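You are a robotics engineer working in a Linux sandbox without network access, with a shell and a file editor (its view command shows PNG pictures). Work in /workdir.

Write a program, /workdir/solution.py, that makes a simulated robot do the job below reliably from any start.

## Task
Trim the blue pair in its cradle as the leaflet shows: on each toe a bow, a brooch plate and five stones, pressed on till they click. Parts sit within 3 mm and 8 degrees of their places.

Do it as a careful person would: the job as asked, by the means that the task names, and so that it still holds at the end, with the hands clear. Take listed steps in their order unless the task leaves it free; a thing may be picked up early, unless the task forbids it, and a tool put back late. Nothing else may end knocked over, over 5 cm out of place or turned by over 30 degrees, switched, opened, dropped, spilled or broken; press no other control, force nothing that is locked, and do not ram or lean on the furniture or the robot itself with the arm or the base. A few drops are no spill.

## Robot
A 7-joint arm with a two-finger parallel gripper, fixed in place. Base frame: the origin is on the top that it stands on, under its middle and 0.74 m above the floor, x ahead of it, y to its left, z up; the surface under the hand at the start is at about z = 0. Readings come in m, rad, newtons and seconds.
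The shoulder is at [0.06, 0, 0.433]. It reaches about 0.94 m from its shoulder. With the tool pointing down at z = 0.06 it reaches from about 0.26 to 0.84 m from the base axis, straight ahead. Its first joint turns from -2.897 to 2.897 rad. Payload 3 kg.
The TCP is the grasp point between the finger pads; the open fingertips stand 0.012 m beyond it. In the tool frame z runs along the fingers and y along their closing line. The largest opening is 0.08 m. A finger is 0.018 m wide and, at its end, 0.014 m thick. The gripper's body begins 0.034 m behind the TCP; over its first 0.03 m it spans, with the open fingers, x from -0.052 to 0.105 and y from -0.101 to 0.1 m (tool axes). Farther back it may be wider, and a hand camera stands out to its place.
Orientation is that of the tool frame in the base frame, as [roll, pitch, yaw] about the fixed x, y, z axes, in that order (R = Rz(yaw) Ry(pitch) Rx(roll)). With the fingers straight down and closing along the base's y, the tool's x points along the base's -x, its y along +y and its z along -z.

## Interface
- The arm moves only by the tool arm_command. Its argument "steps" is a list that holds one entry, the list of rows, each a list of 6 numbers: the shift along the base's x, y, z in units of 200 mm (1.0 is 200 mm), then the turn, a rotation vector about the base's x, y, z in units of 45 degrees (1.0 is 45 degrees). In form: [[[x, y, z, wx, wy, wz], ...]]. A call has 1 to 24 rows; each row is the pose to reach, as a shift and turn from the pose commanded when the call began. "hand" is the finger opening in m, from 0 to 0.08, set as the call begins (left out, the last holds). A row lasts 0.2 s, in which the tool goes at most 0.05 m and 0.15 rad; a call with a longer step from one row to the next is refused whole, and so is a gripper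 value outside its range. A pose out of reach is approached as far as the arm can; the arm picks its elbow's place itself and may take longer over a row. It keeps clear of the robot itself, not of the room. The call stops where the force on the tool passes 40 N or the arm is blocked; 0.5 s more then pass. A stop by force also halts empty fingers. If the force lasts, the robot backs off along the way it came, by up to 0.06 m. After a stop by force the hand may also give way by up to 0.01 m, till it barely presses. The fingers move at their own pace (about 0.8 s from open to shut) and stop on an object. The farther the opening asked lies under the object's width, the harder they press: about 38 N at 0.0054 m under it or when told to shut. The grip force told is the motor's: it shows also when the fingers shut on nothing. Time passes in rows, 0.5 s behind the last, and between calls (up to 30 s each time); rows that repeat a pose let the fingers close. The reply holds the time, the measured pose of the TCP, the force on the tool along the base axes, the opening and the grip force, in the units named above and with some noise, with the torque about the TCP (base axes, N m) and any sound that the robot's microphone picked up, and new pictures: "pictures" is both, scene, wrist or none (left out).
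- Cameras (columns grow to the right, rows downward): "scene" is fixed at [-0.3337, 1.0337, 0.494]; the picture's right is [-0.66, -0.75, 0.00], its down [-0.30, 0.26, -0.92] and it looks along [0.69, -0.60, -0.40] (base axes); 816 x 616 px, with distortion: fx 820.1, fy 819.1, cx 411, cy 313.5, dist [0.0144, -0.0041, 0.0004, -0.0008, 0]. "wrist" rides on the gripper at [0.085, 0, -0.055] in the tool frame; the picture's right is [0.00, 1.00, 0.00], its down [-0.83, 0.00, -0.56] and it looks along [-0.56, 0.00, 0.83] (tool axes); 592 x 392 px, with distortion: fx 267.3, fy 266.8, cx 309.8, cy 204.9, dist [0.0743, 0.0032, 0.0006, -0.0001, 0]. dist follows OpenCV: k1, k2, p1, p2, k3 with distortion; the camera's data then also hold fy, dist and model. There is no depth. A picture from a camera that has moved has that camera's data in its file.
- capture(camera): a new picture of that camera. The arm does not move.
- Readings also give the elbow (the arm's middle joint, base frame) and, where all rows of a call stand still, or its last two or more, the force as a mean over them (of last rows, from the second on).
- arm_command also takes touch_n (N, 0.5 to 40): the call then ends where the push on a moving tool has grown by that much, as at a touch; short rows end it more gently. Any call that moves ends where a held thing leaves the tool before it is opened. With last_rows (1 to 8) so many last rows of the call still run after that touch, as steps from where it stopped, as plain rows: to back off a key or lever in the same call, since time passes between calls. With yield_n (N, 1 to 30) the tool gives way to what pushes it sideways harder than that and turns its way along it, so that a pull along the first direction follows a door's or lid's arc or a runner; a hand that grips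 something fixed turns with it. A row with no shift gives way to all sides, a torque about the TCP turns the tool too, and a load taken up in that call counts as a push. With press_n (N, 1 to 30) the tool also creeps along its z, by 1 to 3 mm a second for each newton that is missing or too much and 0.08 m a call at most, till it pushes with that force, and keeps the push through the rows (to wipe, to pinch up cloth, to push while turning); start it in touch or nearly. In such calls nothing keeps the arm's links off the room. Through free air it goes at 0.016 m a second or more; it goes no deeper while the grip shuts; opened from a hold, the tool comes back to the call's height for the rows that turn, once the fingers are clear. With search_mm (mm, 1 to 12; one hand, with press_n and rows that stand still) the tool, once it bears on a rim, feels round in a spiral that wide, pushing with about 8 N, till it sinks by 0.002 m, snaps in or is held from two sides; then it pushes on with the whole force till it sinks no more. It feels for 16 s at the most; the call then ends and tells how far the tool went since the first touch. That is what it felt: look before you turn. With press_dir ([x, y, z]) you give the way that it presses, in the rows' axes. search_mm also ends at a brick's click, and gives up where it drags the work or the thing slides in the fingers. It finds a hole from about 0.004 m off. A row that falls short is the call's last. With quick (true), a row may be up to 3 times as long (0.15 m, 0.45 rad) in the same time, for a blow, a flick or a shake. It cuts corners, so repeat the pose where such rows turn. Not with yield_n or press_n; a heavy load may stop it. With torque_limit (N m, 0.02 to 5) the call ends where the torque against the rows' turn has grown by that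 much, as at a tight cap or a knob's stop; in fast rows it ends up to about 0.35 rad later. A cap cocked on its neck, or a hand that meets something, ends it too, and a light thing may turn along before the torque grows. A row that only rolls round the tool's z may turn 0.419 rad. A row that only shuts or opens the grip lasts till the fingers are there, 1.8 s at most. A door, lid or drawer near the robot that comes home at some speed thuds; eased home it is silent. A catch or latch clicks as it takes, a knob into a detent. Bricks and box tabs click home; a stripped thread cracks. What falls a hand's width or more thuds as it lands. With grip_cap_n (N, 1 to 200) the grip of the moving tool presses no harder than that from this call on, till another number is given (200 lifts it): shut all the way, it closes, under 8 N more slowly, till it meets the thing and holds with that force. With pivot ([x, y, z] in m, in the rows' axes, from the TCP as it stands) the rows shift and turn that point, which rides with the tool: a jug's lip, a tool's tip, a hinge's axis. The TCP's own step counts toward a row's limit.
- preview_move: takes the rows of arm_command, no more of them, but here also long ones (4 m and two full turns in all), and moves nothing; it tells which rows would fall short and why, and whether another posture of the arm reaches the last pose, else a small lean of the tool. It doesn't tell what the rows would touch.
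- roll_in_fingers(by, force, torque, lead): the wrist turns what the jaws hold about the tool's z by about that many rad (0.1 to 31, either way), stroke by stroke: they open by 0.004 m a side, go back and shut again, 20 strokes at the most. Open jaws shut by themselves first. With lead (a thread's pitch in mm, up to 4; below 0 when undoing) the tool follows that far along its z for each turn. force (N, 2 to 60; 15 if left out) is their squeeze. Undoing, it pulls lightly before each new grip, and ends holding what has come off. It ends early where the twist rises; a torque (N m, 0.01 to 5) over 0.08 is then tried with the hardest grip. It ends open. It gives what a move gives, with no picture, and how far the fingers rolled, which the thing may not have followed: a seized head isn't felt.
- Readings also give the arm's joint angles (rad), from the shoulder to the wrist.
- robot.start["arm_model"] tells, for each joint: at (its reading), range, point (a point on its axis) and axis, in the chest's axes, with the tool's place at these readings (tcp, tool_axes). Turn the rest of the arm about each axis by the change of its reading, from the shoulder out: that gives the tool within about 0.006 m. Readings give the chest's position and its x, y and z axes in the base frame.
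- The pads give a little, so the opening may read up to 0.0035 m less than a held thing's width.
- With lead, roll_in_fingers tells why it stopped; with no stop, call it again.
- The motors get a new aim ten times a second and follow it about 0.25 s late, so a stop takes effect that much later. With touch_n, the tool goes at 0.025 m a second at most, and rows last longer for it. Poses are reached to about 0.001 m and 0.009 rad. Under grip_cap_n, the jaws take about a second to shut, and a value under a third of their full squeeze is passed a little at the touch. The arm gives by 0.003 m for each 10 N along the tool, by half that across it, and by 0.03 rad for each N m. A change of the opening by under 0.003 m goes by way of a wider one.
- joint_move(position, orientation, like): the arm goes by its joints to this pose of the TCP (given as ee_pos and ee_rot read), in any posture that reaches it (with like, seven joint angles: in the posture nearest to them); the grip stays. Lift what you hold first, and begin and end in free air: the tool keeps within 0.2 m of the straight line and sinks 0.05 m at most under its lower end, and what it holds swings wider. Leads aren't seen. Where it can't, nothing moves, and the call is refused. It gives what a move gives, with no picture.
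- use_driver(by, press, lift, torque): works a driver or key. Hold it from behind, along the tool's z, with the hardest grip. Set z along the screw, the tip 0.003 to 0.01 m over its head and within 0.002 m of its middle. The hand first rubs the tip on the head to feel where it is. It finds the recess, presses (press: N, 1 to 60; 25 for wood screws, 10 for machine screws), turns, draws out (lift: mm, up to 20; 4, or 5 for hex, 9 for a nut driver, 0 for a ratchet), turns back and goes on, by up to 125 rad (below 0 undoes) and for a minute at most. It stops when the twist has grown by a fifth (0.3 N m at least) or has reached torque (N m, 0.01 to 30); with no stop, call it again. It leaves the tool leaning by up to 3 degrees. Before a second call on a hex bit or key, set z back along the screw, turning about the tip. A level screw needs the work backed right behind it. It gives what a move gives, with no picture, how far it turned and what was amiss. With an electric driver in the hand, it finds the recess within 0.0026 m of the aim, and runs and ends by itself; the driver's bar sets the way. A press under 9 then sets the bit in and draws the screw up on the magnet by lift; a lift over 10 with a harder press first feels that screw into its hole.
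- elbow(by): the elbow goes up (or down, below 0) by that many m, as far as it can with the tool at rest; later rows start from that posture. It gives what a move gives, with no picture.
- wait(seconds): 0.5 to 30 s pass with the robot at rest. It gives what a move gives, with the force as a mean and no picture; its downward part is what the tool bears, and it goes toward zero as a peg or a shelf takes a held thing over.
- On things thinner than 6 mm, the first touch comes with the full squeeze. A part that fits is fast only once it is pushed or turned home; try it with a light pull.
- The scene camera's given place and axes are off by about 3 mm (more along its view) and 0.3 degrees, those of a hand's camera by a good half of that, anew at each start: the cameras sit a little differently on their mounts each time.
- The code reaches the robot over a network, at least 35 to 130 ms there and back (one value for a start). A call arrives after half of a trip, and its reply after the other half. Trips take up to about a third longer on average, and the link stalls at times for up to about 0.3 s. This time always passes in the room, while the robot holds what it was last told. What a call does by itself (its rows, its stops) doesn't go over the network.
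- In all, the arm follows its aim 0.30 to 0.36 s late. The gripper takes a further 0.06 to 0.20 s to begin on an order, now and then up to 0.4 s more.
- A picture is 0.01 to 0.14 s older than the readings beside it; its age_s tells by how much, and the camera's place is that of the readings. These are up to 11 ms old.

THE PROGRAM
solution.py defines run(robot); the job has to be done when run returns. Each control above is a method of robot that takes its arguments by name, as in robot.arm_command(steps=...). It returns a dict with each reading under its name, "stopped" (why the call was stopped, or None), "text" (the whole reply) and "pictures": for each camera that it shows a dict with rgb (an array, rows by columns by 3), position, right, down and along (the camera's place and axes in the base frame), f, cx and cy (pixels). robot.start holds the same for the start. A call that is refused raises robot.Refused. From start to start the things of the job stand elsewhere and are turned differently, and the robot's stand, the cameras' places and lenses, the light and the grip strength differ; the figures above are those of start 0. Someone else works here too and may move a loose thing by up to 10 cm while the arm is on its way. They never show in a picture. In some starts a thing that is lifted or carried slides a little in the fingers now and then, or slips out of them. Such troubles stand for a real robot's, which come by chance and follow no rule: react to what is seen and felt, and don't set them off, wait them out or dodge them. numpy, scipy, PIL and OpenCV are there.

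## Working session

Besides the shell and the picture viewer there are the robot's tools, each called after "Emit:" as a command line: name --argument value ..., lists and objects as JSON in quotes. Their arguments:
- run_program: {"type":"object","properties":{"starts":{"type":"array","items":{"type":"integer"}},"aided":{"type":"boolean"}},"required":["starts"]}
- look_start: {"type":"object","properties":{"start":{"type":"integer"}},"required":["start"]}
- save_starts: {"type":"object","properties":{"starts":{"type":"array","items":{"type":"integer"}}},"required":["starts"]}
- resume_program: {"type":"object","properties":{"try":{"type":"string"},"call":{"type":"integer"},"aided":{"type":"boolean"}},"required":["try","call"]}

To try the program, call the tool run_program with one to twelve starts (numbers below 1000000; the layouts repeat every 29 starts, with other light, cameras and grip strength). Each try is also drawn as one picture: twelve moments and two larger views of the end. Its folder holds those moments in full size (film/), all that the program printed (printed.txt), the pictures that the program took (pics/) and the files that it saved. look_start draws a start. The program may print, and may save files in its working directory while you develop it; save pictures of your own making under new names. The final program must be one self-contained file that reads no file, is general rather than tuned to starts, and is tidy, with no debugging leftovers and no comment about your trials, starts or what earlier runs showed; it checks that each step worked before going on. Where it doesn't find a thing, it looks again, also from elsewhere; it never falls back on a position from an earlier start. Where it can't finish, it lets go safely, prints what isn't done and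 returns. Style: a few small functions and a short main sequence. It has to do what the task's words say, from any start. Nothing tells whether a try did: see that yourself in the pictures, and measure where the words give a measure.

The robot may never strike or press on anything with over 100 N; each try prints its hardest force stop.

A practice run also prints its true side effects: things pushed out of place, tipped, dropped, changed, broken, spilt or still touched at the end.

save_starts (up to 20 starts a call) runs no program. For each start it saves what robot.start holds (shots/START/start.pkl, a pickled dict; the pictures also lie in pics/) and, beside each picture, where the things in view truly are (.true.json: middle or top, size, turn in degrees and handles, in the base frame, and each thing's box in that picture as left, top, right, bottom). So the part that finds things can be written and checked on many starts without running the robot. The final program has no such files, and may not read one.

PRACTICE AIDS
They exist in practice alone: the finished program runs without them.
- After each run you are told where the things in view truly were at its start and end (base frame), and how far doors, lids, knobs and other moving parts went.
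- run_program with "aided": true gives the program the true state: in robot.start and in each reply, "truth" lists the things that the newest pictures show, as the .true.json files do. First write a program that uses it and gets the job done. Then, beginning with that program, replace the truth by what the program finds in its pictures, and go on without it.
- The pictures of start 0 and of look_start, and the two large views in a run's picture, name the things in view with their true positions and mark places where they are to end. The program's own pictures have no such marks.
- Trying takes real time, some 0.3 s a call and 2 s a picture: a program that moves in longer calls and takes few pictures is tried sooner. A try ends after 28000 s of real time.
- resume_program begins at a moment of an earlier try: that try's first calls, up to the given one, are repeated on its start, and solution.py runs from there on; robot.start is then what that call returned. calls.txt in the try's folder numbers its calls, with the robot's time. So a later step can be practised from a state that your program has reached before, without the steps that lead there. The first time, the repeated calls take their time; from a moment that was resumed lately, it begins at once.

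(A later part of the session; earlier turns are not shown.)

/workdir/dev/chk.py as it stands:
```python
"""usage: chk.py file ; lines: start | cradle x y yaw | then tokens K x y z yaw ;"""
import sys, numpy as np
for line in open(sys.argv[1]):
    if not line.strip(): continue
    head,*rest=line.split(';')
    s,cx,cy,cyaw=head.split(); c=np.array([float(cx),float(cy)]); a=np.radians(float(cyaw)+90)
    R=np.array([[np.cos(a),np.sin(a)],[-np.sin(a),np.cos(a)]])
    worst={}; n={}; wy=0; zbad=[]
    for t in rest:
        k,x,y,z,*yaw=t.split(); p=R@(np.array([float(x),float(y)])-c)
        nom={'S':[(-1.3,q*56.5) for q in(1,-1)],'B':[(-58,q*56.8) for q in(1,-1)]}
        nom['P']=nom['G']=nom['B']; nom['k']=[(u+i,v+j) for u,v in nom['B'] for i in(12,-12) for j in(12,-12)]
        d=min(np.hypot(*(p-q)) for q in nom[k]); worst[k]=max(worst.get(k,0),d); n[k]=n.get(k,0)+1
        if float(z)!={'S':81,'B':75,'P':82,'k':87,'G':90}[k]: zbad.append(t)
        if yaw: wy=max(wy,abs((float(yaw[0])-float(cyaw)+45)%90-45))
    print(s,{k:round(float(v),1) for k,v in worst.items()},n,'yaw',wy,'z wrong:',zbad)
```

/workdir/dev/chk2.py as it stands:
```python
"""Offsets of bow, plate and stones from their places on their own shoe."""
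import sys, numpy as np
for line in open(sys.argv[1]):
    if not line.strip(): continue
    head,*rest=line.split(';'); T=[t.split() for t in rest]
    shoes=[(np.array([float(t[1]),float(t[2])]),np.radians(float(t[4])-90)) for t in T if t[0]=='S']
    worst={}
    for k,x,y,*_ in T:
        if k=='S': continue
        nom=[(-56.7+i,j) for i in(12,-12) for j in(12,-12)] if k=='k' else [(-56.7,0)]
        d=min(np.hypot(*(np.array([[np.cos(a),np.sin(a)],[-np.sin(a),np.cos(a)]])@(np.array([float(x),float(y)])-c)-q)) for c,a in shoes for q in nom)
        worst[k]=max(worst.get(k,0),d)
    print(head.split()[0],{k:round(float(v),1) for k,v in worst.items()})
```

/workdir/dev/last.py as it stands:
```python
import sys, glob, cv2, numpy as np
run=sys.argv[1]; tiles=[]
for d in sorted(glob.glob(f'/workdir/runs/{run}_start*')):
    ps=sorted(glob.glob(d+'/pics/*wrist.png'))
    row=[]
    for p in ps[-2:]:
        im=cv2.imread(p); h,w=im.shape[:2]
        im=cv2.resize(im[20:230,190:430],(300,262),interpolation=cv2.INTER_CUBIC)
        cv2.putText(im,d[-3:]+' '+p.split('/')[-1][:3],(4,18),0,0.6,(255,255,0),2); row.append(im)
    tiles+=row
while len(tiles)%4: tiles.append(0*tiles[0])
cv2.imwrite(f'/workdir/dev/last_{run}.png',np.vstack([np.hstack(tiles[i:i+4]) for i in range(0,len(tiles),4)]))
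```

```bash
cd /workdir && cat > dev/t047.txt <<'EOF'
446 375 220 -90;S 374 163 81 91;S 373 276 81 89;B 318 163 75 -88;P 317 163 82 0;B 317 277 75 -90;P 317 277 82 -1;k 305 150 87;k 305 290 87;k 305 266 87;G 317 277 90;k 329 175 87;k 329 265 87;k 329 289 87;k 305 174 87;G 318 163 90
447 342 226 -98;S 331 171 81 82;S 348 282 81 81;B 275 178 75 -98;P 275 178 82 171;B 292 291 75 -99;P 293 291 82 -6;k 265 192 87;k 279 280 87;k 282 304 87;k 303 278 87;G 275 179 90;k 306 302 87;k 289 188 87;k 262 168 87;G 292 291 90
448 375 220 -90;S 372 165 81 90;S 373 276 81 89;B 315 165 75 -90;P 316 164 82 -179;B 316 277 75 -88;P 316 277 82 179;k 303 176 87;k 304 266 87;k 304 290 87;k 328 289 87;G 315 164 90;k 304 152 87;k 328 265 87;k 327 176 87;G 316 277 90
449 456 -74 -135;S 416 -113 81 46;S 494 -34 81 44;B 375 -74 75 -135;P 375 -74 82 135;B 455 7 75 -137;P 455 6 82 135;k 375 -57 87;k 438 6 87;k 455 -11 87;k 455 23 87;G 375 -74 90;k 358 -74 87;k 392 -74 87;k 375 -91 87;k 472 6 87
450 415 -96 -126;S 380 -139 81 54;S 448 -49 81 53;B 334 -107 75 -126;P 335 -106 82 144;B 403 -15 75 -126;P 403 -15 82 -37;k 332 -90 87;k 386 -17 87;k 405 -32 87;G 334 -106 90;k 318 -109 87;k 420 -12 87;k 352 -104 87;k 400 2 87;G 403 -15 90
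451 375 270 -90;S 373 214 81 90;S 372 325 81 90;B 316 214 75 -90;P 316 214 82 180;B 316 325 75 -90;P 316 325 82 178;k 328 202 87;k 305 226 87;k 304 314 87;k 305 338 87;G 316 325 90;k 329 226 87;k 304 202 87;k 329 337 87;k 328 313 87
452 375 320 -90;S 374 264 81 91;S 372 376 81 90;B 318 263 75 -89;P 317 264 82 -180;B 316 376 75 -90;P 316 376 82 -90;k 305 276 87;k 329 276 87;k 304 364 87;G 317 264 90;k 328 364 87;k 328 388 87;k 305 252 87;k 304 388 87;G 316 376 90
453 491 -39 -135;S 450 -77 81 45;S 530 2 81 45;B 410 -38 75 -135;P 410 -37 82 -45;B 491 43 75 -135;P 491 43 82 -46;k 490 26 87;k 427 -37 87;k 491 60 87;k 474 43 87;G 490 43 90;k 410 -20 87;k 393 -37 87;k 508 42 87;G 410 -38 90
454 375 270 -90;S 373 214 81 90;S 372 326 81 91;B 317 214 75 -90;P 317 214 82 -1;B 316 326 75 -90;P 315 326 82 1;k 304 314 87;k 329 226 87;k 305 202 87;G 316 326 90;k 305 226 87;k 327 338 87;k 328 314 87;k 303 338 87;G 317 214 90
455 491 -39 -135;S 450 -77 81 45;S 530 1 81 44;B 410 -38 75 -135;P 409 -37 82 -45;B 491 42 75 -135;P 491 42 82 134;k 508 42 87;k 393 -37 87;k 410 -20 87;k 409 -54 87;G 410 -38 90;k 491 59 87;k 491 25 87;k 426 -37 87;k 474 43 87
EOF
python3 dev/chk.py dev/t047.txt; python3 dev/chk2.py dev/t047.txt; python3 dev/last.py 047
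```

```text
446 {'S': 0.9, 'B': 1.0, 'P': 0.2, 'k': 1.2, 'G': 1.0} {'S': 2, 'B': 2, 'P': 2, 'k': 7, 'G': 2} yaw 2.0 z wrong: []
447 {'S': 2.0, 'B': 1.7, 'P': 1.7, 'k': 1.6, 'G': 2.0} {'S': 2, 'B': 2, 'P': 2, 'k': 7, 'G': 2} yaw 2.0 z wrong: []
448 {'S': 2.3, 'B': 2.7, 'P': 1.3, 'k': 2.2, 'G': 2.2} {'S': 2, 'B': 2, 'P': 2, 'k': 7, 'G': 2} yaw 2.0 z wrong: []
449 {'S': 1.4, 'B': 0.9, 'P': 1.2, 'k': 1.2, 'G': 0.9} {'S': 2, 'B': 2, 'P': 2, 'k': 8, 'G': 1} yaw 2.0 z wrong: []
450 {'S': 2.1, 'B': 1.8, 'P': 1.9, 'k': 2.2, 'G': 2.0} {'S': 2, 'B': 2, 'P': 2, 'k': 7, 'G': 2} yaw 1.0 z wrong: []
451 {'S': 2.3, 'B': 2.1, 'P': 2.1, 'k': 2.1, 'G': 2.1} {'S': 2, 'B': 2, 'P': 2, 'k': 8, 'G': 1} yaw 2.0 z wrong: []
452 {'S': 1.8, 'B': 1.3, 'P': 1.3, 'k': 1.3, 'G': 1.3} {'S': 2, 'B': 2, 'P': 2, 'k': 7, 'G': 2} yaw 1.0 z wrong: []
453 {'S': 1.0, 'B': 1.2, 'P': 1.2, 'k': 1.2, 'G': 0.8} {'S': 2, 'B': 2, 'P': 2, 'k': 7, 'G': 2} yaw 1.0 z wrong: []
454 {'S': 1.8, 'B': 1.3, 'P': 2.2, 'k': 2.2, 'G': 1.3} {'S': 2, 'B': 2, 'P': 2, 'k': 7, 'G': 2} yaw 1.0 z wrong: []
455 {'S': 1.0, 'B': 0.9, 'P': 1.4, 'k': 1.4, 'G': 0.2} {'S': 2, 'B': 2, 'P': 2, 'k': 8, 'G': 1} yaw 1.0 z wrong: []
446 {'B': 1.2, 'P': 1.0, 'k': 1.2, 'G': 1.2}
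447 {'B': 0.9, 'P': 1.0, 'k': 1.3, 'G': 0.2}
448 {'B': 0.3, 'P': 1.2, 'k': 1.2, 'G': 1.0}
449 {'B': 0.4, 'P': 0.9, 'k': 1.1, 'G': 0.4}
450 {'B': 1.3, 'P': 0.9, 'k': 1.5, 'G': 0.4}
451 {'B': 0.7, 'P': 0.7, 'k': 2.0, 'G': 0.7}
452 {'B': 0.7, 'P': 1.0, 'k': 1.3, 'G': 1.0}
453 {'B': 1.4, 'P': 1.4, 'k': 1.4, 'G': 1.1}
454 {'B': 1.2, 'P': 1.0, 'k': 1.3, 'G': 1.2}
455 {'B': 1.1, 'P': 0.9, 'k': 1.0, 'G': 1.1}
```

View /workdir/dev/last_047.png

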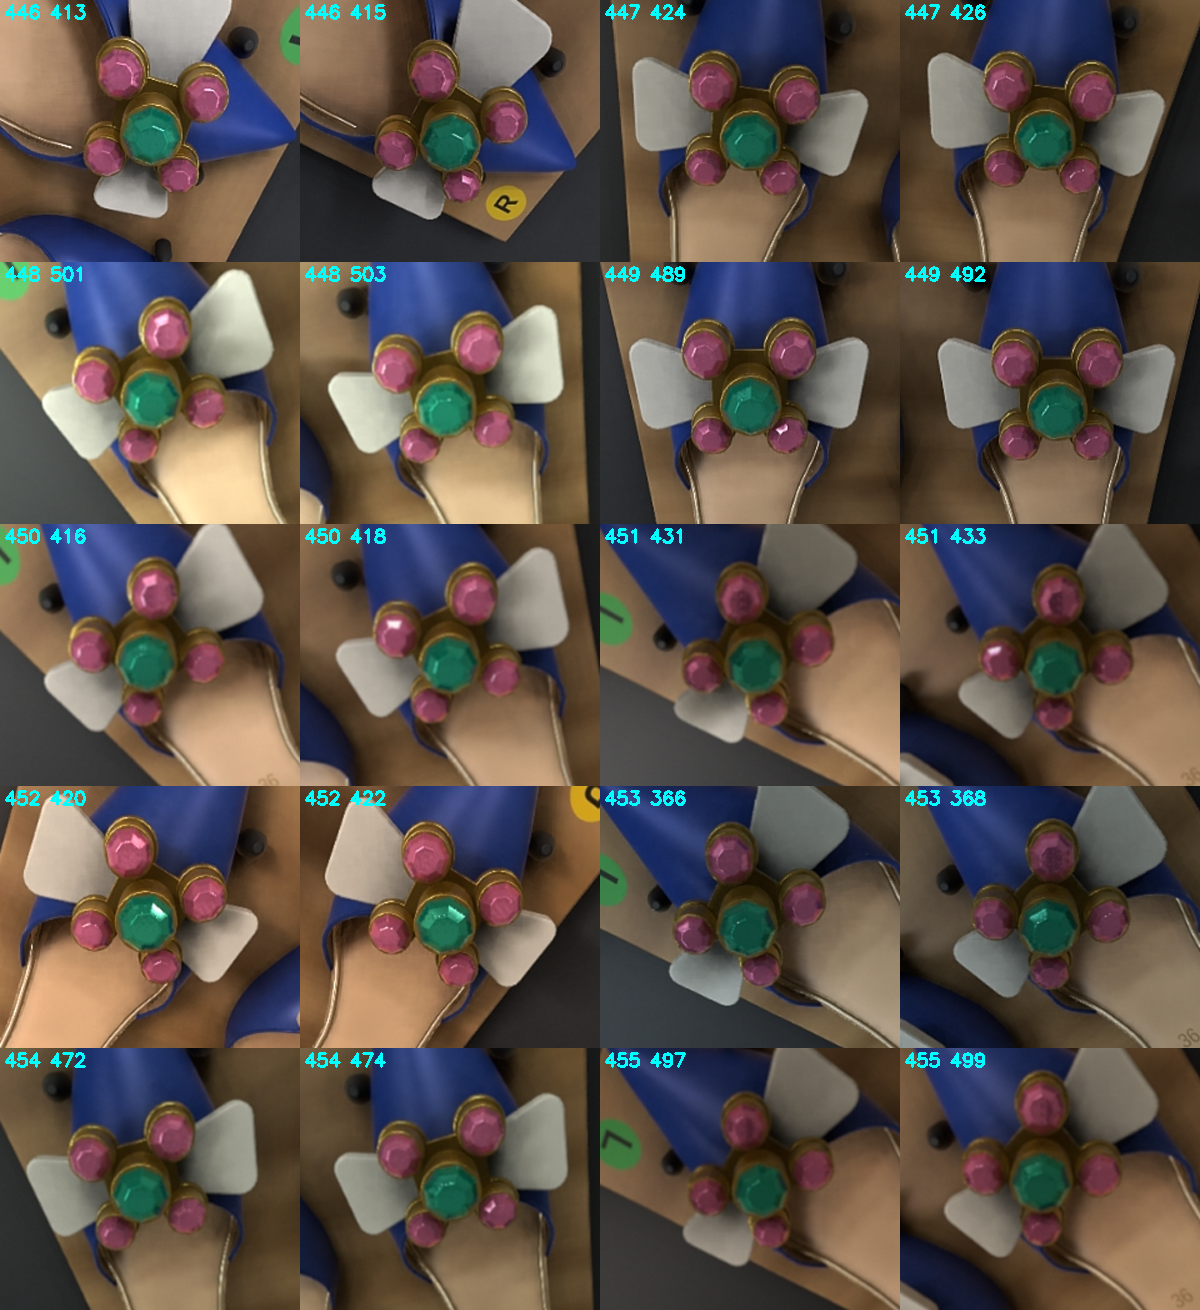

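Emit:
run_program --starts '[456,457,458,459,460,461,462,463,464,465]'

```text
start 456: the program ran to its end; ended at 626 s after 381 calls; force stops 0; side effects: none; picture: runs/048_start456/film.png
truly, at the start (base frame, m): shoe cradle middle [0.375, 0.32, 0.027], turned -90.0 degrees; blue left shoe middle [0.368, -0.015, 0.063], turned 90.0 degrees; blue right shoe middle [0.368, 0.1, 0.063], turned 90.0 degrees; white bow middle [0.23, 0.68, 0.024], turned -90.0 degrees; gold brooch plate middle [0.373, 0.68, 0.025], turned -90.0 degrees; white bow middle [0.298, 0.68, 0.024], turned -90.0 degrees; gold brooch plate middle [0.447, 0.68, 0.025], turned -90.0 degrees; pink stone middle [0.316, 0.601, 0.015], turned -8.0 degrees; pink stone middle [0.271, 0.618, 0.015], turned 127.0 degrees; pink stone middle [0.418, 0.624, 0.015], turned -65.0 degrees; pink stone middle [0.147, 0.466, 0.006], turned 38.0 degrees; green centre stone middle [0.352, 0.548, 0.018], turned 9.0 degrees; pink stone middle [0.207, 0.454, 0.015], turned -5.0 degrees; pink stone middle [0.505, 0.557, 0.015], turned -84.0 degrees; pink stone middle [0.458, 0.569, 0.015], turned -176.0 degrees; pink stone middle [0.516, 0.456, 0.015], turned 68.0 degrees
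truly, at the end (base frame, m): shoe cradle middle [0.375, 0.32, 0.027], turned -90.0 degrees; blue left shoe middle [0.372, 0.264, 0.081], turned 90.0 degrees; blue right shoe middle [0.373, 0.377, 0.081], turned 90.0 degrees; white bow middle [0.315, 0.263, 0.075], turned -90.0 degrees; gold brooch plate middle [0.315, 0.264, 0.082], turned 0.0 degrees; white bow middle [0.316, 0.378, 0.075], turned -90.0 degrees; gold brooch plate middle [0.316, 0.378, 0.082], turned 0.0 degrees; pink stone middle [0.304, 0.39, 0.087], turned 51.0 degrees; pink stone middle [0.327, 0.276, 0.087], turned 65.0 degrees; pink stone middle [0.328, 0.39, 0.087], turned -110.0 degrees; pink stone middle [0.303, 0.252, 0.087], turned 83.0 degrees; green centre stone middle [0.316, 0.377, 0.09], turned -5.0 degrees; pink stone middle [0.303, 0.276, 0.087], turned 11.0 degrees; pink stone middle [0.328, 0.366, 0.087], turned 36.0 degrees; pink stone middle [0.304, 0.366, 0.087], turned 171.0 degrees; pink stone middle [0.327, 0.252, 0.087], turned 154.0 degrees
Both shoes are trimmed.

start 457: the program ran to its end; ended at 1136 s after 601 calls; force stops 0; side effects: none; picture: runs/048_start457/film.png
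truly, at the start (base frame, m): shoe cradle middle [0.375, 0.22, 0.027], turned -90.0 degrees; blue left shoe middle [0.369, -0.115, 0.063], turned 90.0 degrees; blue right shoe middle [0.368, 0.0, 0.063], turned 90.0 degrees; white bow middle [0.23, 0.58, 0.024], turned -90.0 degrees; gold brooch plate middle [0.373, 0.58, 0.025], turned -90.0 degrees; white bow middle [0.298, 0.58, 0.024], turned -90.0 degrees; gold brooch plate middle [0.447, 0.58, 0.025], turned -90.0 degrees; pink stone middle [0.157, 0.514, 0.015], turned 128.0 degrees; pink stone middle [0.456, 0.418, 0.015], turned 130.0 degrees; pink stone middle [0.428, 0.64, 0.015], turned 129.0 degrees; pink stone middle [0.516, 0.5, 0.015], turned -1.0 degrees; green centre stone middle [0.283, 0.067, 0.018], turned -15.0 degrees; pink stone middle [0.519, 0.369, 0.015], turned -27.0 degrees; pink stone middle [0.16, 0.415, 0.015], turned -179.0 degrees; pink stone middle [0.241, 0.657, 0.015], turned -131.0 degrees; pink stone middle [0.359, 0.426, 0.015], turned 64.0 degrees
truly, at the end (base frame, m): shoe cradle middle [0.375, 0.22, 0.027], turned -90.0 degrees; blue left shoe middle [0.373, 0.164, 0.081], turned 90.0 degrees; blue right shoe middle [0.372, 0.275, 0.081], turned 90.0 degrees; white bow middle [0.316, 0.164, 0.075], turned -89.0 degrees; gold brooch plate middle [0.317, 0.163, 0.082], turned 180.0 degrees; white bow middle [0.316, 0.276, 0.075], turned -91.0 degrees; gold brooch plate middle [0.316, 0.276, 0.082], turned 179.0 degrees; pink stone middle [0.305, 0.175, 0.087], turned 173.0 degrees; pink stone middle [0.304, 0.264, 0.087], turned 112.0 degrees; pink stone middle [0.329, 0.288, 0.087], turned 30.0 degrees; green centre stone middle [0.309, 0.205, 0.036], turned -21.0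 degrees; pink stone middle [0.328, 0.264, 0.087], turned -91.0 degrees; pink stone middle [0.305, 0.151, 0.087], turned 137.0 degrees; pink stone middle [0.305, 0.288, 0.087], turned 152.0 degrees; pink stone middle [0.329, 0.175, 0.087], turned 33.0 degrees; green centre stone middle [0.317, 0.163, 0.09], turned -38.0 degrees
Setback: the arm was stopped: stopped in row 11: the held thing left the tool; the commanded pose is now the measured one
Setback: no centre stone was found
Setback: no centre stone was found
Setback: no centre stone was found
Setback: no centre stone was found
Setback: no centre stone was found
Setback: no centre stone was found
Setback: no centre stone was found
Setback: no centre stone was found
Not done: centre stone on the right shoe

start 458: the program ran to its end; ended at 1282 s after 577 calls; force stops 0; side effects: none; picture: runs/048_start458/film.png
truly, at the start (base frame, m): shoe cradle middle [0.459, -0.056, 0.027], turned 38.0 degrees; blue left shoe middle [0.223, -0.293, 0.063], turned 41.0 degrees; blue right shoe middle [0.331, -0.19, 0.063], turned 45.0 degrees; white bow middle [0.643, 0.318, 0.024], turned -135.0 degrees; gold brooch plate middle [0.745, 0.217, 0.025], turned -135.0 degrees; white bow middle [0.692, 0.27, 0.024], turned -135.0 degrees; gold brooch plate middle [0.797, 0.165, 0.025], turned -135.0 degrees; pink stone middle [0.704, 0.141, 0.015], turned -161.0 degrees; pink stone middle [0.806, 0.093, 0.015], turned -38.0 degrees; pink stone middle [0.709, 0.091, 0.015], turned 153.0 degrees; pink stone middle [0.693, -0.016, 0.015], turned 115.0 degrees; green centre stone middle [0.638, -0.01, 0.018], turned 124.0 degrees; pink stone middle [0.631, 0.076, 0.015], turned -88.0 degrees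; pink stone middle [0.711, 0.008, 0.015], turned 174.0 degrees; pink stone middle [0.563, 0.262, 0.015], turned 124.0 degrees; pink stone middle [0.477, 0.245, 0.015], turned 52.0 degrees
truly, at the end (base frame, m): shoe cradle middle [0.459, -0.056, 0.027], turned 38.0 degrees; blue left shoe middle [0.505, -0.023, 0.081], turned -142.0 degrees; blue right shoe middle [0.417, -0.092, 0.081], turned -142.0 degrees; white bow middle [0.54, -0.067, 0.075], turned -142.0 degrees; gold brooch plate middle [0.541, -0.067, 0.082], turned -52.0 degrees; white bow middle [0.452, -0.136, 0.075], turned -142.0 degrees; gold brooch plate middle [0.76, 0.1, 0.029], turned -43.0 degrees; pink stone middle [0.704, 0.141, 0.015], turned -161.0 degrees; pink stone middle [0.806, 0.093, 0.015], turned -38.0 degrees; pink stone middle [0.709, 0.091, 0.015], turned 153.0 degrees; pink stone middle [0.693, -0.016, 0.015], turned 115.0 degrees; green centre stone middle [0.638, -0.01, 0.018], turned 124.0 degrees; pink stone middle [0.631, 0.076, 0.015], turned -87.0 degrees; pink stone middle [0.711, 0.008, 0.015], turned 174.0 degrees; pink stone middle [0.563, 0.262, 0.015], turned 124.0 degrees; pink stone middle [0.477, 0.245, 0.015], turned 52.0 degrees
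Setback: the arm was stopped: stopped in row 8: the held thing left the tool; the commanded pose is now the measured one
Setback: no brooch plate was found
Setback: no brooch plate was found
Setback: no brooch plate was found
Setback: no brooch plate was found
Setback: no brooch plate was found
Setback: no brooch plate was found
Setback: no brooch plate was found
Setback: no brooch plate was found
Not done: brooch plate on the right shoe, pink stone on the left shoe, pink stone on the left shoe, pink stone on the left shoe, pink stone on the left shoe, pink stone on the right shoe, pink stone on the right shoe, pink stone on the right shoe, pink stone on the right shoe, centre stone on the left shoe, centre stone on the right shoe

start 459: the program ran to its end; ended at 749 s after 454 calls; force stops 0; side effects: none; picture: runs/048_start459/film.png
truly, at the start (base frame, m): shoe cradle middle [0.375, 0.22, 0.027], turned -90.0 degrees; blue left shoe middle [0.368, -0.115, 0.063], turned 90.0 degrees; blue right shoe middle [0.386, 0.032, 0.063], turned -87.0 degrees; white bow middle [0.23, 0.58, 0.024], turned -90.0 degrees; gold brooch plate middle [0.373, 0.58, 0.025], turned -90.0 degrees; white bow middle [0.298, 0.58, 0.024], turned -90.0 degrees; gold brooch plate middle [0.447, 0.58, 0.025], turned -90.0 degrees; pink stone middle [0.414, 0.656, 0.015], turned -94.0 degrees; pink stone middle [0.216, 0.207, 0.015], turned 91.0 degrees; pink stone middle [0.46, 0.479, 0.015], turned 23.0 degrees; pink stone middle [0.51, 0.487, 0.015], turned 125.0 degrees; green centre stone middle [0.25, 0.421, 0.018], turned -56.0 degrees; pink stone middle [0.263, 0.663, 0.015], turned 47.0 degrees; pink stone middle [0.16, 0.305, 0.015], turned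 -170.0 degrees; pink stone middle [0.185, 0.563, 0.015], turned 176.0 degrees; pink stone middle [0.489, 0.517, 0.015], turned -12.0 degrees
truly, at the end (base frame, m): shoe cradle middle [0.375, 0.22, 0.027], turned -90.0 degrees; blue left shoe middle [0.374, 0.164, 0.081], turned 90.0 degrees; blue right shoe middle [0.374, 0.276, 0.081], turned 90.0 degrees; white bow middle [0.317, 0.163, 0.075], turned -90.0 degrees; gold brooch plate middle [0.317, 0.164, 0.082], turned -90.0 degrees; white bow middle [0.317, 0.276, 0.075], turned -90.0 degrees; gold brooch plate middle [0.317, 0.276, 0.082], turned 0.0 degrees; pink stone middle [0.329, 0.288, 0.087], turned -47.0 degrees; pink stone middle [0.305, 0.176, 0.087], turned 88.0 degrees; pink stone middle [0.305, 0.288, 0.087], turned 84.0 degrees; green centre stone middle [0.318, 0.164, 0.09], turned -85.0 degrees; pink stone middle [0.329, 0.264, 0.087], turned -30.0 degrees; pink stone middle [0.329, 0.176, 0.087], turned -155.0 degrees; pink stone middle [0.305, 0.152, 0.087], turned -153.0 degrees; pink stone middle [0.305, 0.264, 0.087], turned 3.0 degrees; green centre stone middle [0.318, 0.276, 0.09], turned 81.0 degrees
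Setback: the arm was stopped: stopped in row 8: the held thing left the tool; the commanded pose is now the measured one
Setback: the arm was stopped: stopped in row 10: the held thing left the tool; the commanded pose is now the measured one
Both shoes are trimmed.

start 460: the program ran to its end; ended at 943 s after 569 calls; force stops 0; side effects: none; picture: runs/048_start460/film.png
truly, at the start (base frame, m): shoe cradle middle [0.375, 0.22, 0.027], turned -90.0 degrees; blue left shoe middle [0.321, -0.161, 0.063], turned 92.0 degrees; blue right shoe middle [0.42, -0.009, 0.063], turned 69.0 degrees; white bow middle [0.23, 0.58, 0.024], turned -90.0 degrees; gold brooch plate middle [0.373, 0.58, 0.025], turned -90.0 degrees; white bow middle [0.298, 0.58, 0.024], turned -90.0 degrees; gold brooch plate middle [0.447, 0.58, 0.025], turned -90.0 degrees; pink stone middle [0.148, 0.428, 0.006], turned -89.0 degrees; pink stone middle [0.389, 0.504, 0.015], turned -166.0 degrees; pink stone middle [0.237, 0.452, 0.015], turned 174.0 degrees; pink stone middle [0.367, 0.361, 0.015], turned 15.0 degrees; green centre stone middle [0.178, 0.224, 0.018], turned 96.0 degrees; pink stone middle [0.519, 0.443, 0.015], turned 3.0 degrees; pink stone middle [0.263, 0.48, 0.015], turned 153.0 degrees; pink stone middle [0.33, 0.402, 0.015], turned -160.0 degrees; pink stone middle [0.517, 0.415, 0.015], turned -89.0 degrees
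truly, at the end (base frame, m): shoe cradle middle [0.375, 0.22, 0.027], turned -90.0 degrees; blue left shoe middle [0.373, 0.165, 0.081], turned 90.0 degrees; blue right shoe middle [0.372, 0.276, 0.081], turned 89.0 degrees; white bow middle [0.317, 0.165, 0.075], turned -90.0 degrees; gold brooch plate middle [0.317, 0.164, 0.082], turned 180.0 degrees; white bow middle [0.315, 0.277, 0.075], turned -91.0 degrees; gold brooch plate middle [0.316, 0.277, 0.082], turned 179.0 degrees; pink stone middle [0.328, 0.265, 0.087], turned 27.0 degrees; pink stone middle [0.328, 0.289, 0.087], turned 174.0 degrees; pink stone middle [0.329, 0.176, 0.087], turned 127.0 degrees; pink stone middle [0.305, 0.176, 0.087], turned -105.0 degrees; green centre stone middle [0.315, 0.277, 0.09], turned 48.0 degrees; pink stone middle [0.304, 0.265, 0.087], turned 34.0 degrees; pink stone middle [0.305, 0.152, 0.087], turned 153.0 degrees; pink stone middle [0.304, 0.289, 0.087], turned 108.0 degrees; green centre stone middle [0.317, 0.164, 0.09], turned 43.0 degrees
Setback: the centre stone did not go home
Setback: the centre stone did not go home
Setback: the centre stone is not between the fingers as it should be
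Both shoes are trimmed.

start 461: the program ran to its end; ended at 648 s after 379 calls; force stops 0; side effects: none; picture: runs/048_start461/film.png
truly, at the start (base frame, m): shoe cradle middle [0.491, -0.039, 0.027], turned -135.0 degrees; blue left shoe middle [0.231, -0.318, 0.063], turned 36.0 degrees; blue right shoe middle [0.363, -0.244, 0.063], turned -125.0 degrees; white bow middle [0.643, 0.318, 0.024], turned -135.0 degrees; gold brooch plate middle [0.745, 0.217, 0.025], turned -135.0 degrees; white bow middle [0.692, 0.27, 0.024], turned -135.0 degrees; gold brooch plate middle [0.797, 0.165, 0.025], turned -135.0 degrees; pink stone middle [0.857, 0.235, 0.015], turned -40.0 degrees; pink stone middle [0.637, 0.124, 0.015], turned 121.0 degrees; pink stone middle [0.474, 0.274, 0.006], turned -146.0 degrees; pink stone middle [0.702, 0.045, 0.015], turned 172.0 degrees; green centre stone middle [0.398, 0.124, 0.018], turned 83.0 degrees; pink stone middle [0.648, 0.058, 0.015], turned 79.0 degrees; pink stone middle [0.367, 0.073, 0.015], turned 26.0 degrees; pink stone middle [0.679, 0.027, 0.015], turned 144.0 degrees; pink stone middle [0.577, 0.141, 0.015], turned -14.0 degrees
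truly, at the end (base frame, m): shoe cradle middle [0.491, -0.039, 0.027], turned -135.0 degrees; blue left shoe middle [0.451, -0.077, 0.081], turned 46.0 degrees; blue right shoe middle [0.531, 0.002, 0.081], turned 44.0 degrees; white bow middle [0.41, -0.038, 0.075], turned -135.0 degrees; gold brooch plate middle [0.41, -0.038, 0.082], turned -44.0 degrees; white bow middle [0.492, 0.042, 0.075], turned -136.0 degrees; gold brooch plate middle [0.491, 0.042, 0.082], turned -45.0 degrees; pink stone middle [0.491, 0.059, 0.087], turned 37.0 degrees; pink stone middle [0.41, -0.021, 0.087], turned 77.0 degrees; pink stone middle [0.393, -0.038, 0.087], turned -97.0 degrees; pink stone middle [0.491, 0.025, 0.087], turned 141.0 degrees; green centre stone middle [0.41, -0.038, 0.09], turned 51.0 degrees; pink stone middle [0.427, -0.037, 0.087], turned 77.0 degrees; pink stone middle [0.508, 0.042, 0.087], turned 42.0 degrees; pink stone middle [0.474, 0.042, 0.087], turned 143.0 degrees; green centre stone middle [0.492, 0.042, 0.09], turned -159.0 degrees
Both shoes are trimmed.

start 462: the program ran to its end; ended at 636 s after 391 calls; force stops 0; side effects: none; picture: runs/048_start462/film.png
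truly, at the start (base frame, m): shoe cradle middle [0.393, -0.088, 0.027], turned -135.0 degrees; blue left shoe middle [0.268, -0.382, 0.061], turned 42.0 degrees; blue right shoe middle [0.296, -0.225, 0.063], turned 45.0 degrees; white bow middle [0.608, 0.283, 0.024], turned -135.0 degrees; gold brooch plate middle [0.709, 0.182, 0.025], turned -135.0 degrees; white bow middle [0.656, 0.235, 0.024], turned -135.0 degrees; gold brooch plate middle [0.762, 0.129, 0.025], turned -135.0 degrees; pink stone middle [0.569, 0.133, 0.015], turned 44.0 degrees; pink stone middle [0.581, -0.055, 0.015], turned -24.0 degrees; pink stone middle [0.712, 0.282, 0.015], turned -180.0 degrees; pink stone middle [0.525, 0.068, 0.015], turned -107.0 degrees; green centre stone middle [0.317, 0.22, 0.009], turned 44.0 degrees; pink stone middle [0.675, 0.095, 0.015], turned 142.0 degrees; pink stone middle [0.75, 0.254, 0.015], turned 61.0 degrees; pink stone middle [0.553, 0.006, 0.015], turned 29.0 degrees; pink stone middle [0.628, 0.018, 0.015], turned -19.0 degrees
truly, at the end (base frame, m): shoe cradle middle [0.393, -0.088, 0.027], turned -135.0 degrees; blue left shoe middle [0.352, -0.126, 0.081], turned 46.0 degrees; blue right shoe middle [0.432, -0.046, 0.081], turned 45.0 degrees; white bow middle [0.312, -0.086, 0.075], turned -134.0 degrees; gold brooch plate middle [0.311, -0.086, 0.082], turned -45.0 degrees; white bow middle [0.392, -0.005, 0.075], turned -134.0 degrees; gold brooch plate middle [0.392, -0.005, 0.082], turned -47.0 degrees; pink stone middle [0.311, -0.069, 0.087], turned 31.0 degrees; pink stone middle [0.328, -0.086, 0.087], turned 168.0 degrees; pink stone middle [0.409, -0.006, 0.087], turned -136.0 degrees; pink stone middle [0.294,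 -0.086, 0.087], turned -75.0 degrees; green centre stone middle [0.392, -0.006, 0.09], turned -3.0 degrees; pink stone middle [0.392, -0.022, 0.087], turned 93.0 degrees; pink stone middle [0.393, 0.012, 0.087], turned -28.0 degrees; pink stone middle [0.311, -0.103, 0.087], turned -47.0 degrees; pink stone middle [0.375, -0.005, 0.087], turned -24.0 degrees
Setback: no pink stone was found
Both shoes are trimmed.

start 463: the program ran to its end; ended at 625 s after 368 calls; force stops 0; side effects: none; picture: runs/048_start463/film.png
truly, at the start (base frame, m): shoe cradle middle [0.562, 0.032, 0.027], turned -135.0 degrees; blue left shoe middle [0.349, -0.276, 0.063], turned 53.0 degrees; blue right shoe middle [0.395, -0.062, 0.063], turned 51.0 degrees; white bow middle [0.714, 0.389, 0.024], turned -135.0 degrees; gold brooch plate middle [0.815, 0.288, 0.025], turned -135.0 degrees; white bow middle [0.762, 0.341, 0.024], turned -135.0 degrees; gold brooch plate middle [0.868, 0.235, 0.025], turned -135.0 degrees; pink stone middle [0.409, 0.136, 0.015], turned 75.0 degrees; pink stone middle [0.651, 0.421, 0.015], turned -148.0 degrees; pink stone middle [0.762, 0.027, 0.015], turned 13.0 degrees; pink stone middle [0.788, 0.099, 0.015], turned -102.0 degrees; green centre stone middle [0.532, 0.384, 0.009], turned -128.0 degrees; pink stone middle [0.823, 0.153, 0.015], turned -123.0 degrees; pink stone middle [0.514, 0.265, 0.015], turned 35.0 degrees; pink stone middle [0.587, 0.267, 0.015], turned 39.0 degrees; pink stone middle [0.552, 0.273, 0.015], turned 134.0 degrees
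truly, at the end (base frame, m): shoe cradle middle [0.562, 0.032, 0.027], turned -135.0 degrees; blue left shoe middle [0.521, -0.005, 0.081], turned 46.0 degrees; blue right shoe middle [0.599, 0.073, 0.081], turned 45.0 degrees; white bow middle [0.48, 0.034, 0.075], turned -134.0 degrees; gold brooch plate middle [0.48, 0.034, 0.082], turned 136.0 degrees; white bow middle [0.559, 0.113, 0.075], turned -134.0 degrees; gold brooch plate middle [0.559, 0.113, 0.082], turned 45.0 degrees; pink stone middle [0.463, 0.034, 0.087], turned 106.0 degrees; pink stone middle [0.576, 0.113, 0.087], turned 152.0 degrees; pink stone middle [0.559, 0.096, 0.087], turned 129.0 degrees; pink stone middle [0.559, 0.13, 0.087], turned -146.0 degrees; green centre stone middle [0.48, 0.034, 0.09], turned -172.0 degrees; pink stone middle [0.542, 0.113, 0.087], turned -65.0 degrees; pink stone middle [0.497, 0.034, 0.087], turned 8.0 degrees; pink stone middle [0.48, 0.017, 0.087], turned -79.0 degrees; pink stone middle [0.48, 0.051, 0.087], turned 29.0 degrees
Both shoes are trimmed.

start 464: the program ran to its end; ended at 721 s after 351 calls; force stops 0; side effects: none; picture: runs/048_start464/film.png
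truly, at the start (base frame, m): shoe cradle middle [0.375, 0.32, 0.027], turned -90.0 degrees; blue left shoe middle [0.413, -0.08, 0.063], turned -99.0 degrees; blue right shoe middle [0.466, 0.128, 0.061], turned 78.0 degrees; white bow middle [0.23, 0.68, 0.024], turned -90.0 degrees; gold brooch plate middle [0.373, 0.68, 0.025], turned -90.0 degrees; white bow middle [0.298, 0.68, 0.024], turned -90.0 degrees; gold brooch plate middle [0.447, 0.68, 0.025], turned -90.0 degrees; pink stone middle [0.232, 0.753, 0.015], turned 139.0 degrees; pink stone middle [0.458, 0.474, 0.015], turned -8.0 degrees; pink stone middle [0.187, 0.569, 0.015], turned 10.0 degrees; pink stone middle [0.243, 0.514, 0.015], turned 94.0 degrees; green centre stone middle [0.46, 0.565, 0.018], turned 128.0 degrees; pink stone middle [0.437, 0.614, 0.015], turned 60.0 degrees; pink stone middle [0.203, 0.762, 0.015], turned -1.0 degrees; pink stone middle [0.172, 0.701, 0.015], turned 135.0 degrees; pink stone middle [0.334, 0.464, 0.015], turned -113.0 degrees
truly, at the end (base frame, m): shoe cradle middle [0.375, 0.32, 0.027], turned -90.0 degrees; blue left shoe middle [0.373, 0.265, 0.081], turned 90.0 degrees; blue right shoe middle [0.374, 0.376, 0.081], turned 90.0 degrees; white bow middle [0.316, 0.264, 0.075], turned -90.0 degrees; gold brooch plate middle [0.338, 0.643, 0.015], turned -80.0 degrees; white bow middle [0.317, 0.376, 0.075], turned -90.0 degrees; gold brooch plate middle [0.447, 0.68, 0.025], turned -90.0 degrees; pink stone middle [0.232, 0.753, 0.015], turned 139.0 degrees; pink stone middle [0.458, 0.474, 0.015], turned -8.0 degrees; pink stone middle [0.187, 0.569, 0.015], turned 10.0 degrees; pink stone middle [0.243, 0.514, 0.015], turned 94.0 degrees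; green centre stone middle [0.46, 0.565, 0.018], turned 128.0 degrees; pink stone middle [0.437, 0.614, 0.015], turned 60.0 degrees; pink stone middle [0.203, 0.762, 0.015], turned -1.0 degrees; pink stone middle [0.172, 0.701, 0.015], turned 135.0 degrees; pink stone middle [0.334, 0.464, 0.015], turned -113.0 degrees
Setback: the arm was stopped: stopped in row 14: the held thing left the tool; the commanded pose is now the measured one
Setback: the arm was stopped: stopped in row 10: the held thing left the tool; the commanded pose is now the measured one
Setback: the arm was stopped: stopped in row 8: the held thing left the tool; the commanded pose is now the measured one
Setback: the hand finds no room to grip the brooch plate
Setback: the hand finds no room to grip the brooch plate
Setback: the hand finds no room to grip the brooch plate
Setback: the hand finds no room to grip the brooch plate
Setback: the hand finds no room to grip the brooch plate
Setback: the hand finds no room to grip the brooch plate
Setback: the hand finds no room to grip the brooch plate
Setback: the hand finds no room to grip the brooch plate
Not done: brooch plate on the left shoe, brooch plate on the right shoe, pink stone on the left shoe, pink stone on the left shoe, pink stone on the left shoe, pink stone on the left shoe, pink stone on the right shoe, pink stone on the right shoe, pink stone on the right shoe, pink stone on the right shoe, centre stone on the left shoe, centre stone on the right shoe

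start 465: the program ran to its end; ended at 721 s after 407 calls; force stops 0; side effects: none; picture: runs/048_start465/film.png
truly, at the start (base frame, m): shoe cradle middle [0.341, 0.278, 0.027], turned 87.0 degrees; blue left shoe middle [0.362, -0.172, 0.063], turned -76.0 degrees; blue right shoe middle [0.524, 0.03, 0.06], turned -97.0 degrees; white bow middle [0.23, 0.58, 0.024], turned -90.0 degrees; gold brooch plate middle [0.373, 0.58, 0.025], turned -90.0 degrees; white bow middle [0.298, 0.58, 0.024], turned -90.0 degrees; gold brooch plate middle [0.447, 0.58, 0.025], turned -90.0 degrees; pink stone middle [0.472, 0.446, 0.015], turned -56.0 degrees; pink stone middle [0.438, 0.675, 0.015], turned 102.0 degrees; pink stone middle [0.267, 0.425, 0.015], turned -57.0 degrees; pink stone middle [0.193, 0.421, 0.015], turned -161.0 degrees; green centre stone middle [0.135, 0.415, 0.009], turned -86.0 degrees; pink stone middle [0.288, 0.661, 0.015], turned 36.0 degrees; pink stone middle [0.176, 0.31, 0.015], turned -101.0 degrees; pink stone middle [0.508, 0.429, 0.015], turned -75.0 degrees; pink stone middle [0.345, 0.654, 0.015], turned 118.0 degrees
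truly, at the end (base frame, m): shoe cradle middle [0.341, 0.278, 0.027], turned 87.0 degrees; blue left shoe middle [0.345, 0.333, 0.081], turned -92.0 degrees; blue right shoe middle [0.34, 0.221, 0.081], turned -93.0 degrees; white bow middle [0.401, 0.332, 0.075], turned -92.0 degrees; gold brooch plate middle [0.401, 0.332, 0.082], turned 180.0 degrees; white bow middle [0.396, 0.218, 0.075], turned -93.0 degrees; gold brooch plate middle [0.396, 0.218, 0.082], turned 176.0 degrees; pink stone middle [0.389, 0.32, 0.087], turned -36.0 degrees; pink stone middle [0.383, 0.207, 0.087], turned 9.0 degrees; pink stone middle [0.413, 0.32, 0.087], turned 180.0 degrees; pink stone middle [0.389, 0.344, 0.087], turned -101.0 degrees; green centre stone middle [0.396, 0.218, 0.09], turned -17.0 degrees; pink stone middle [0.409, 0.229, 0.087], turned 32.0 degrees; pink stone middle [0.413, 0.344, 0.087], turned -58.0 degrees; pink stone middle [0.407, 0.205, 0.087], turned -167.0 degrees; pink stone middle [0.385, 0.231, 0.087], turned 159.0 degrees
Both shoes are trimmed.
```

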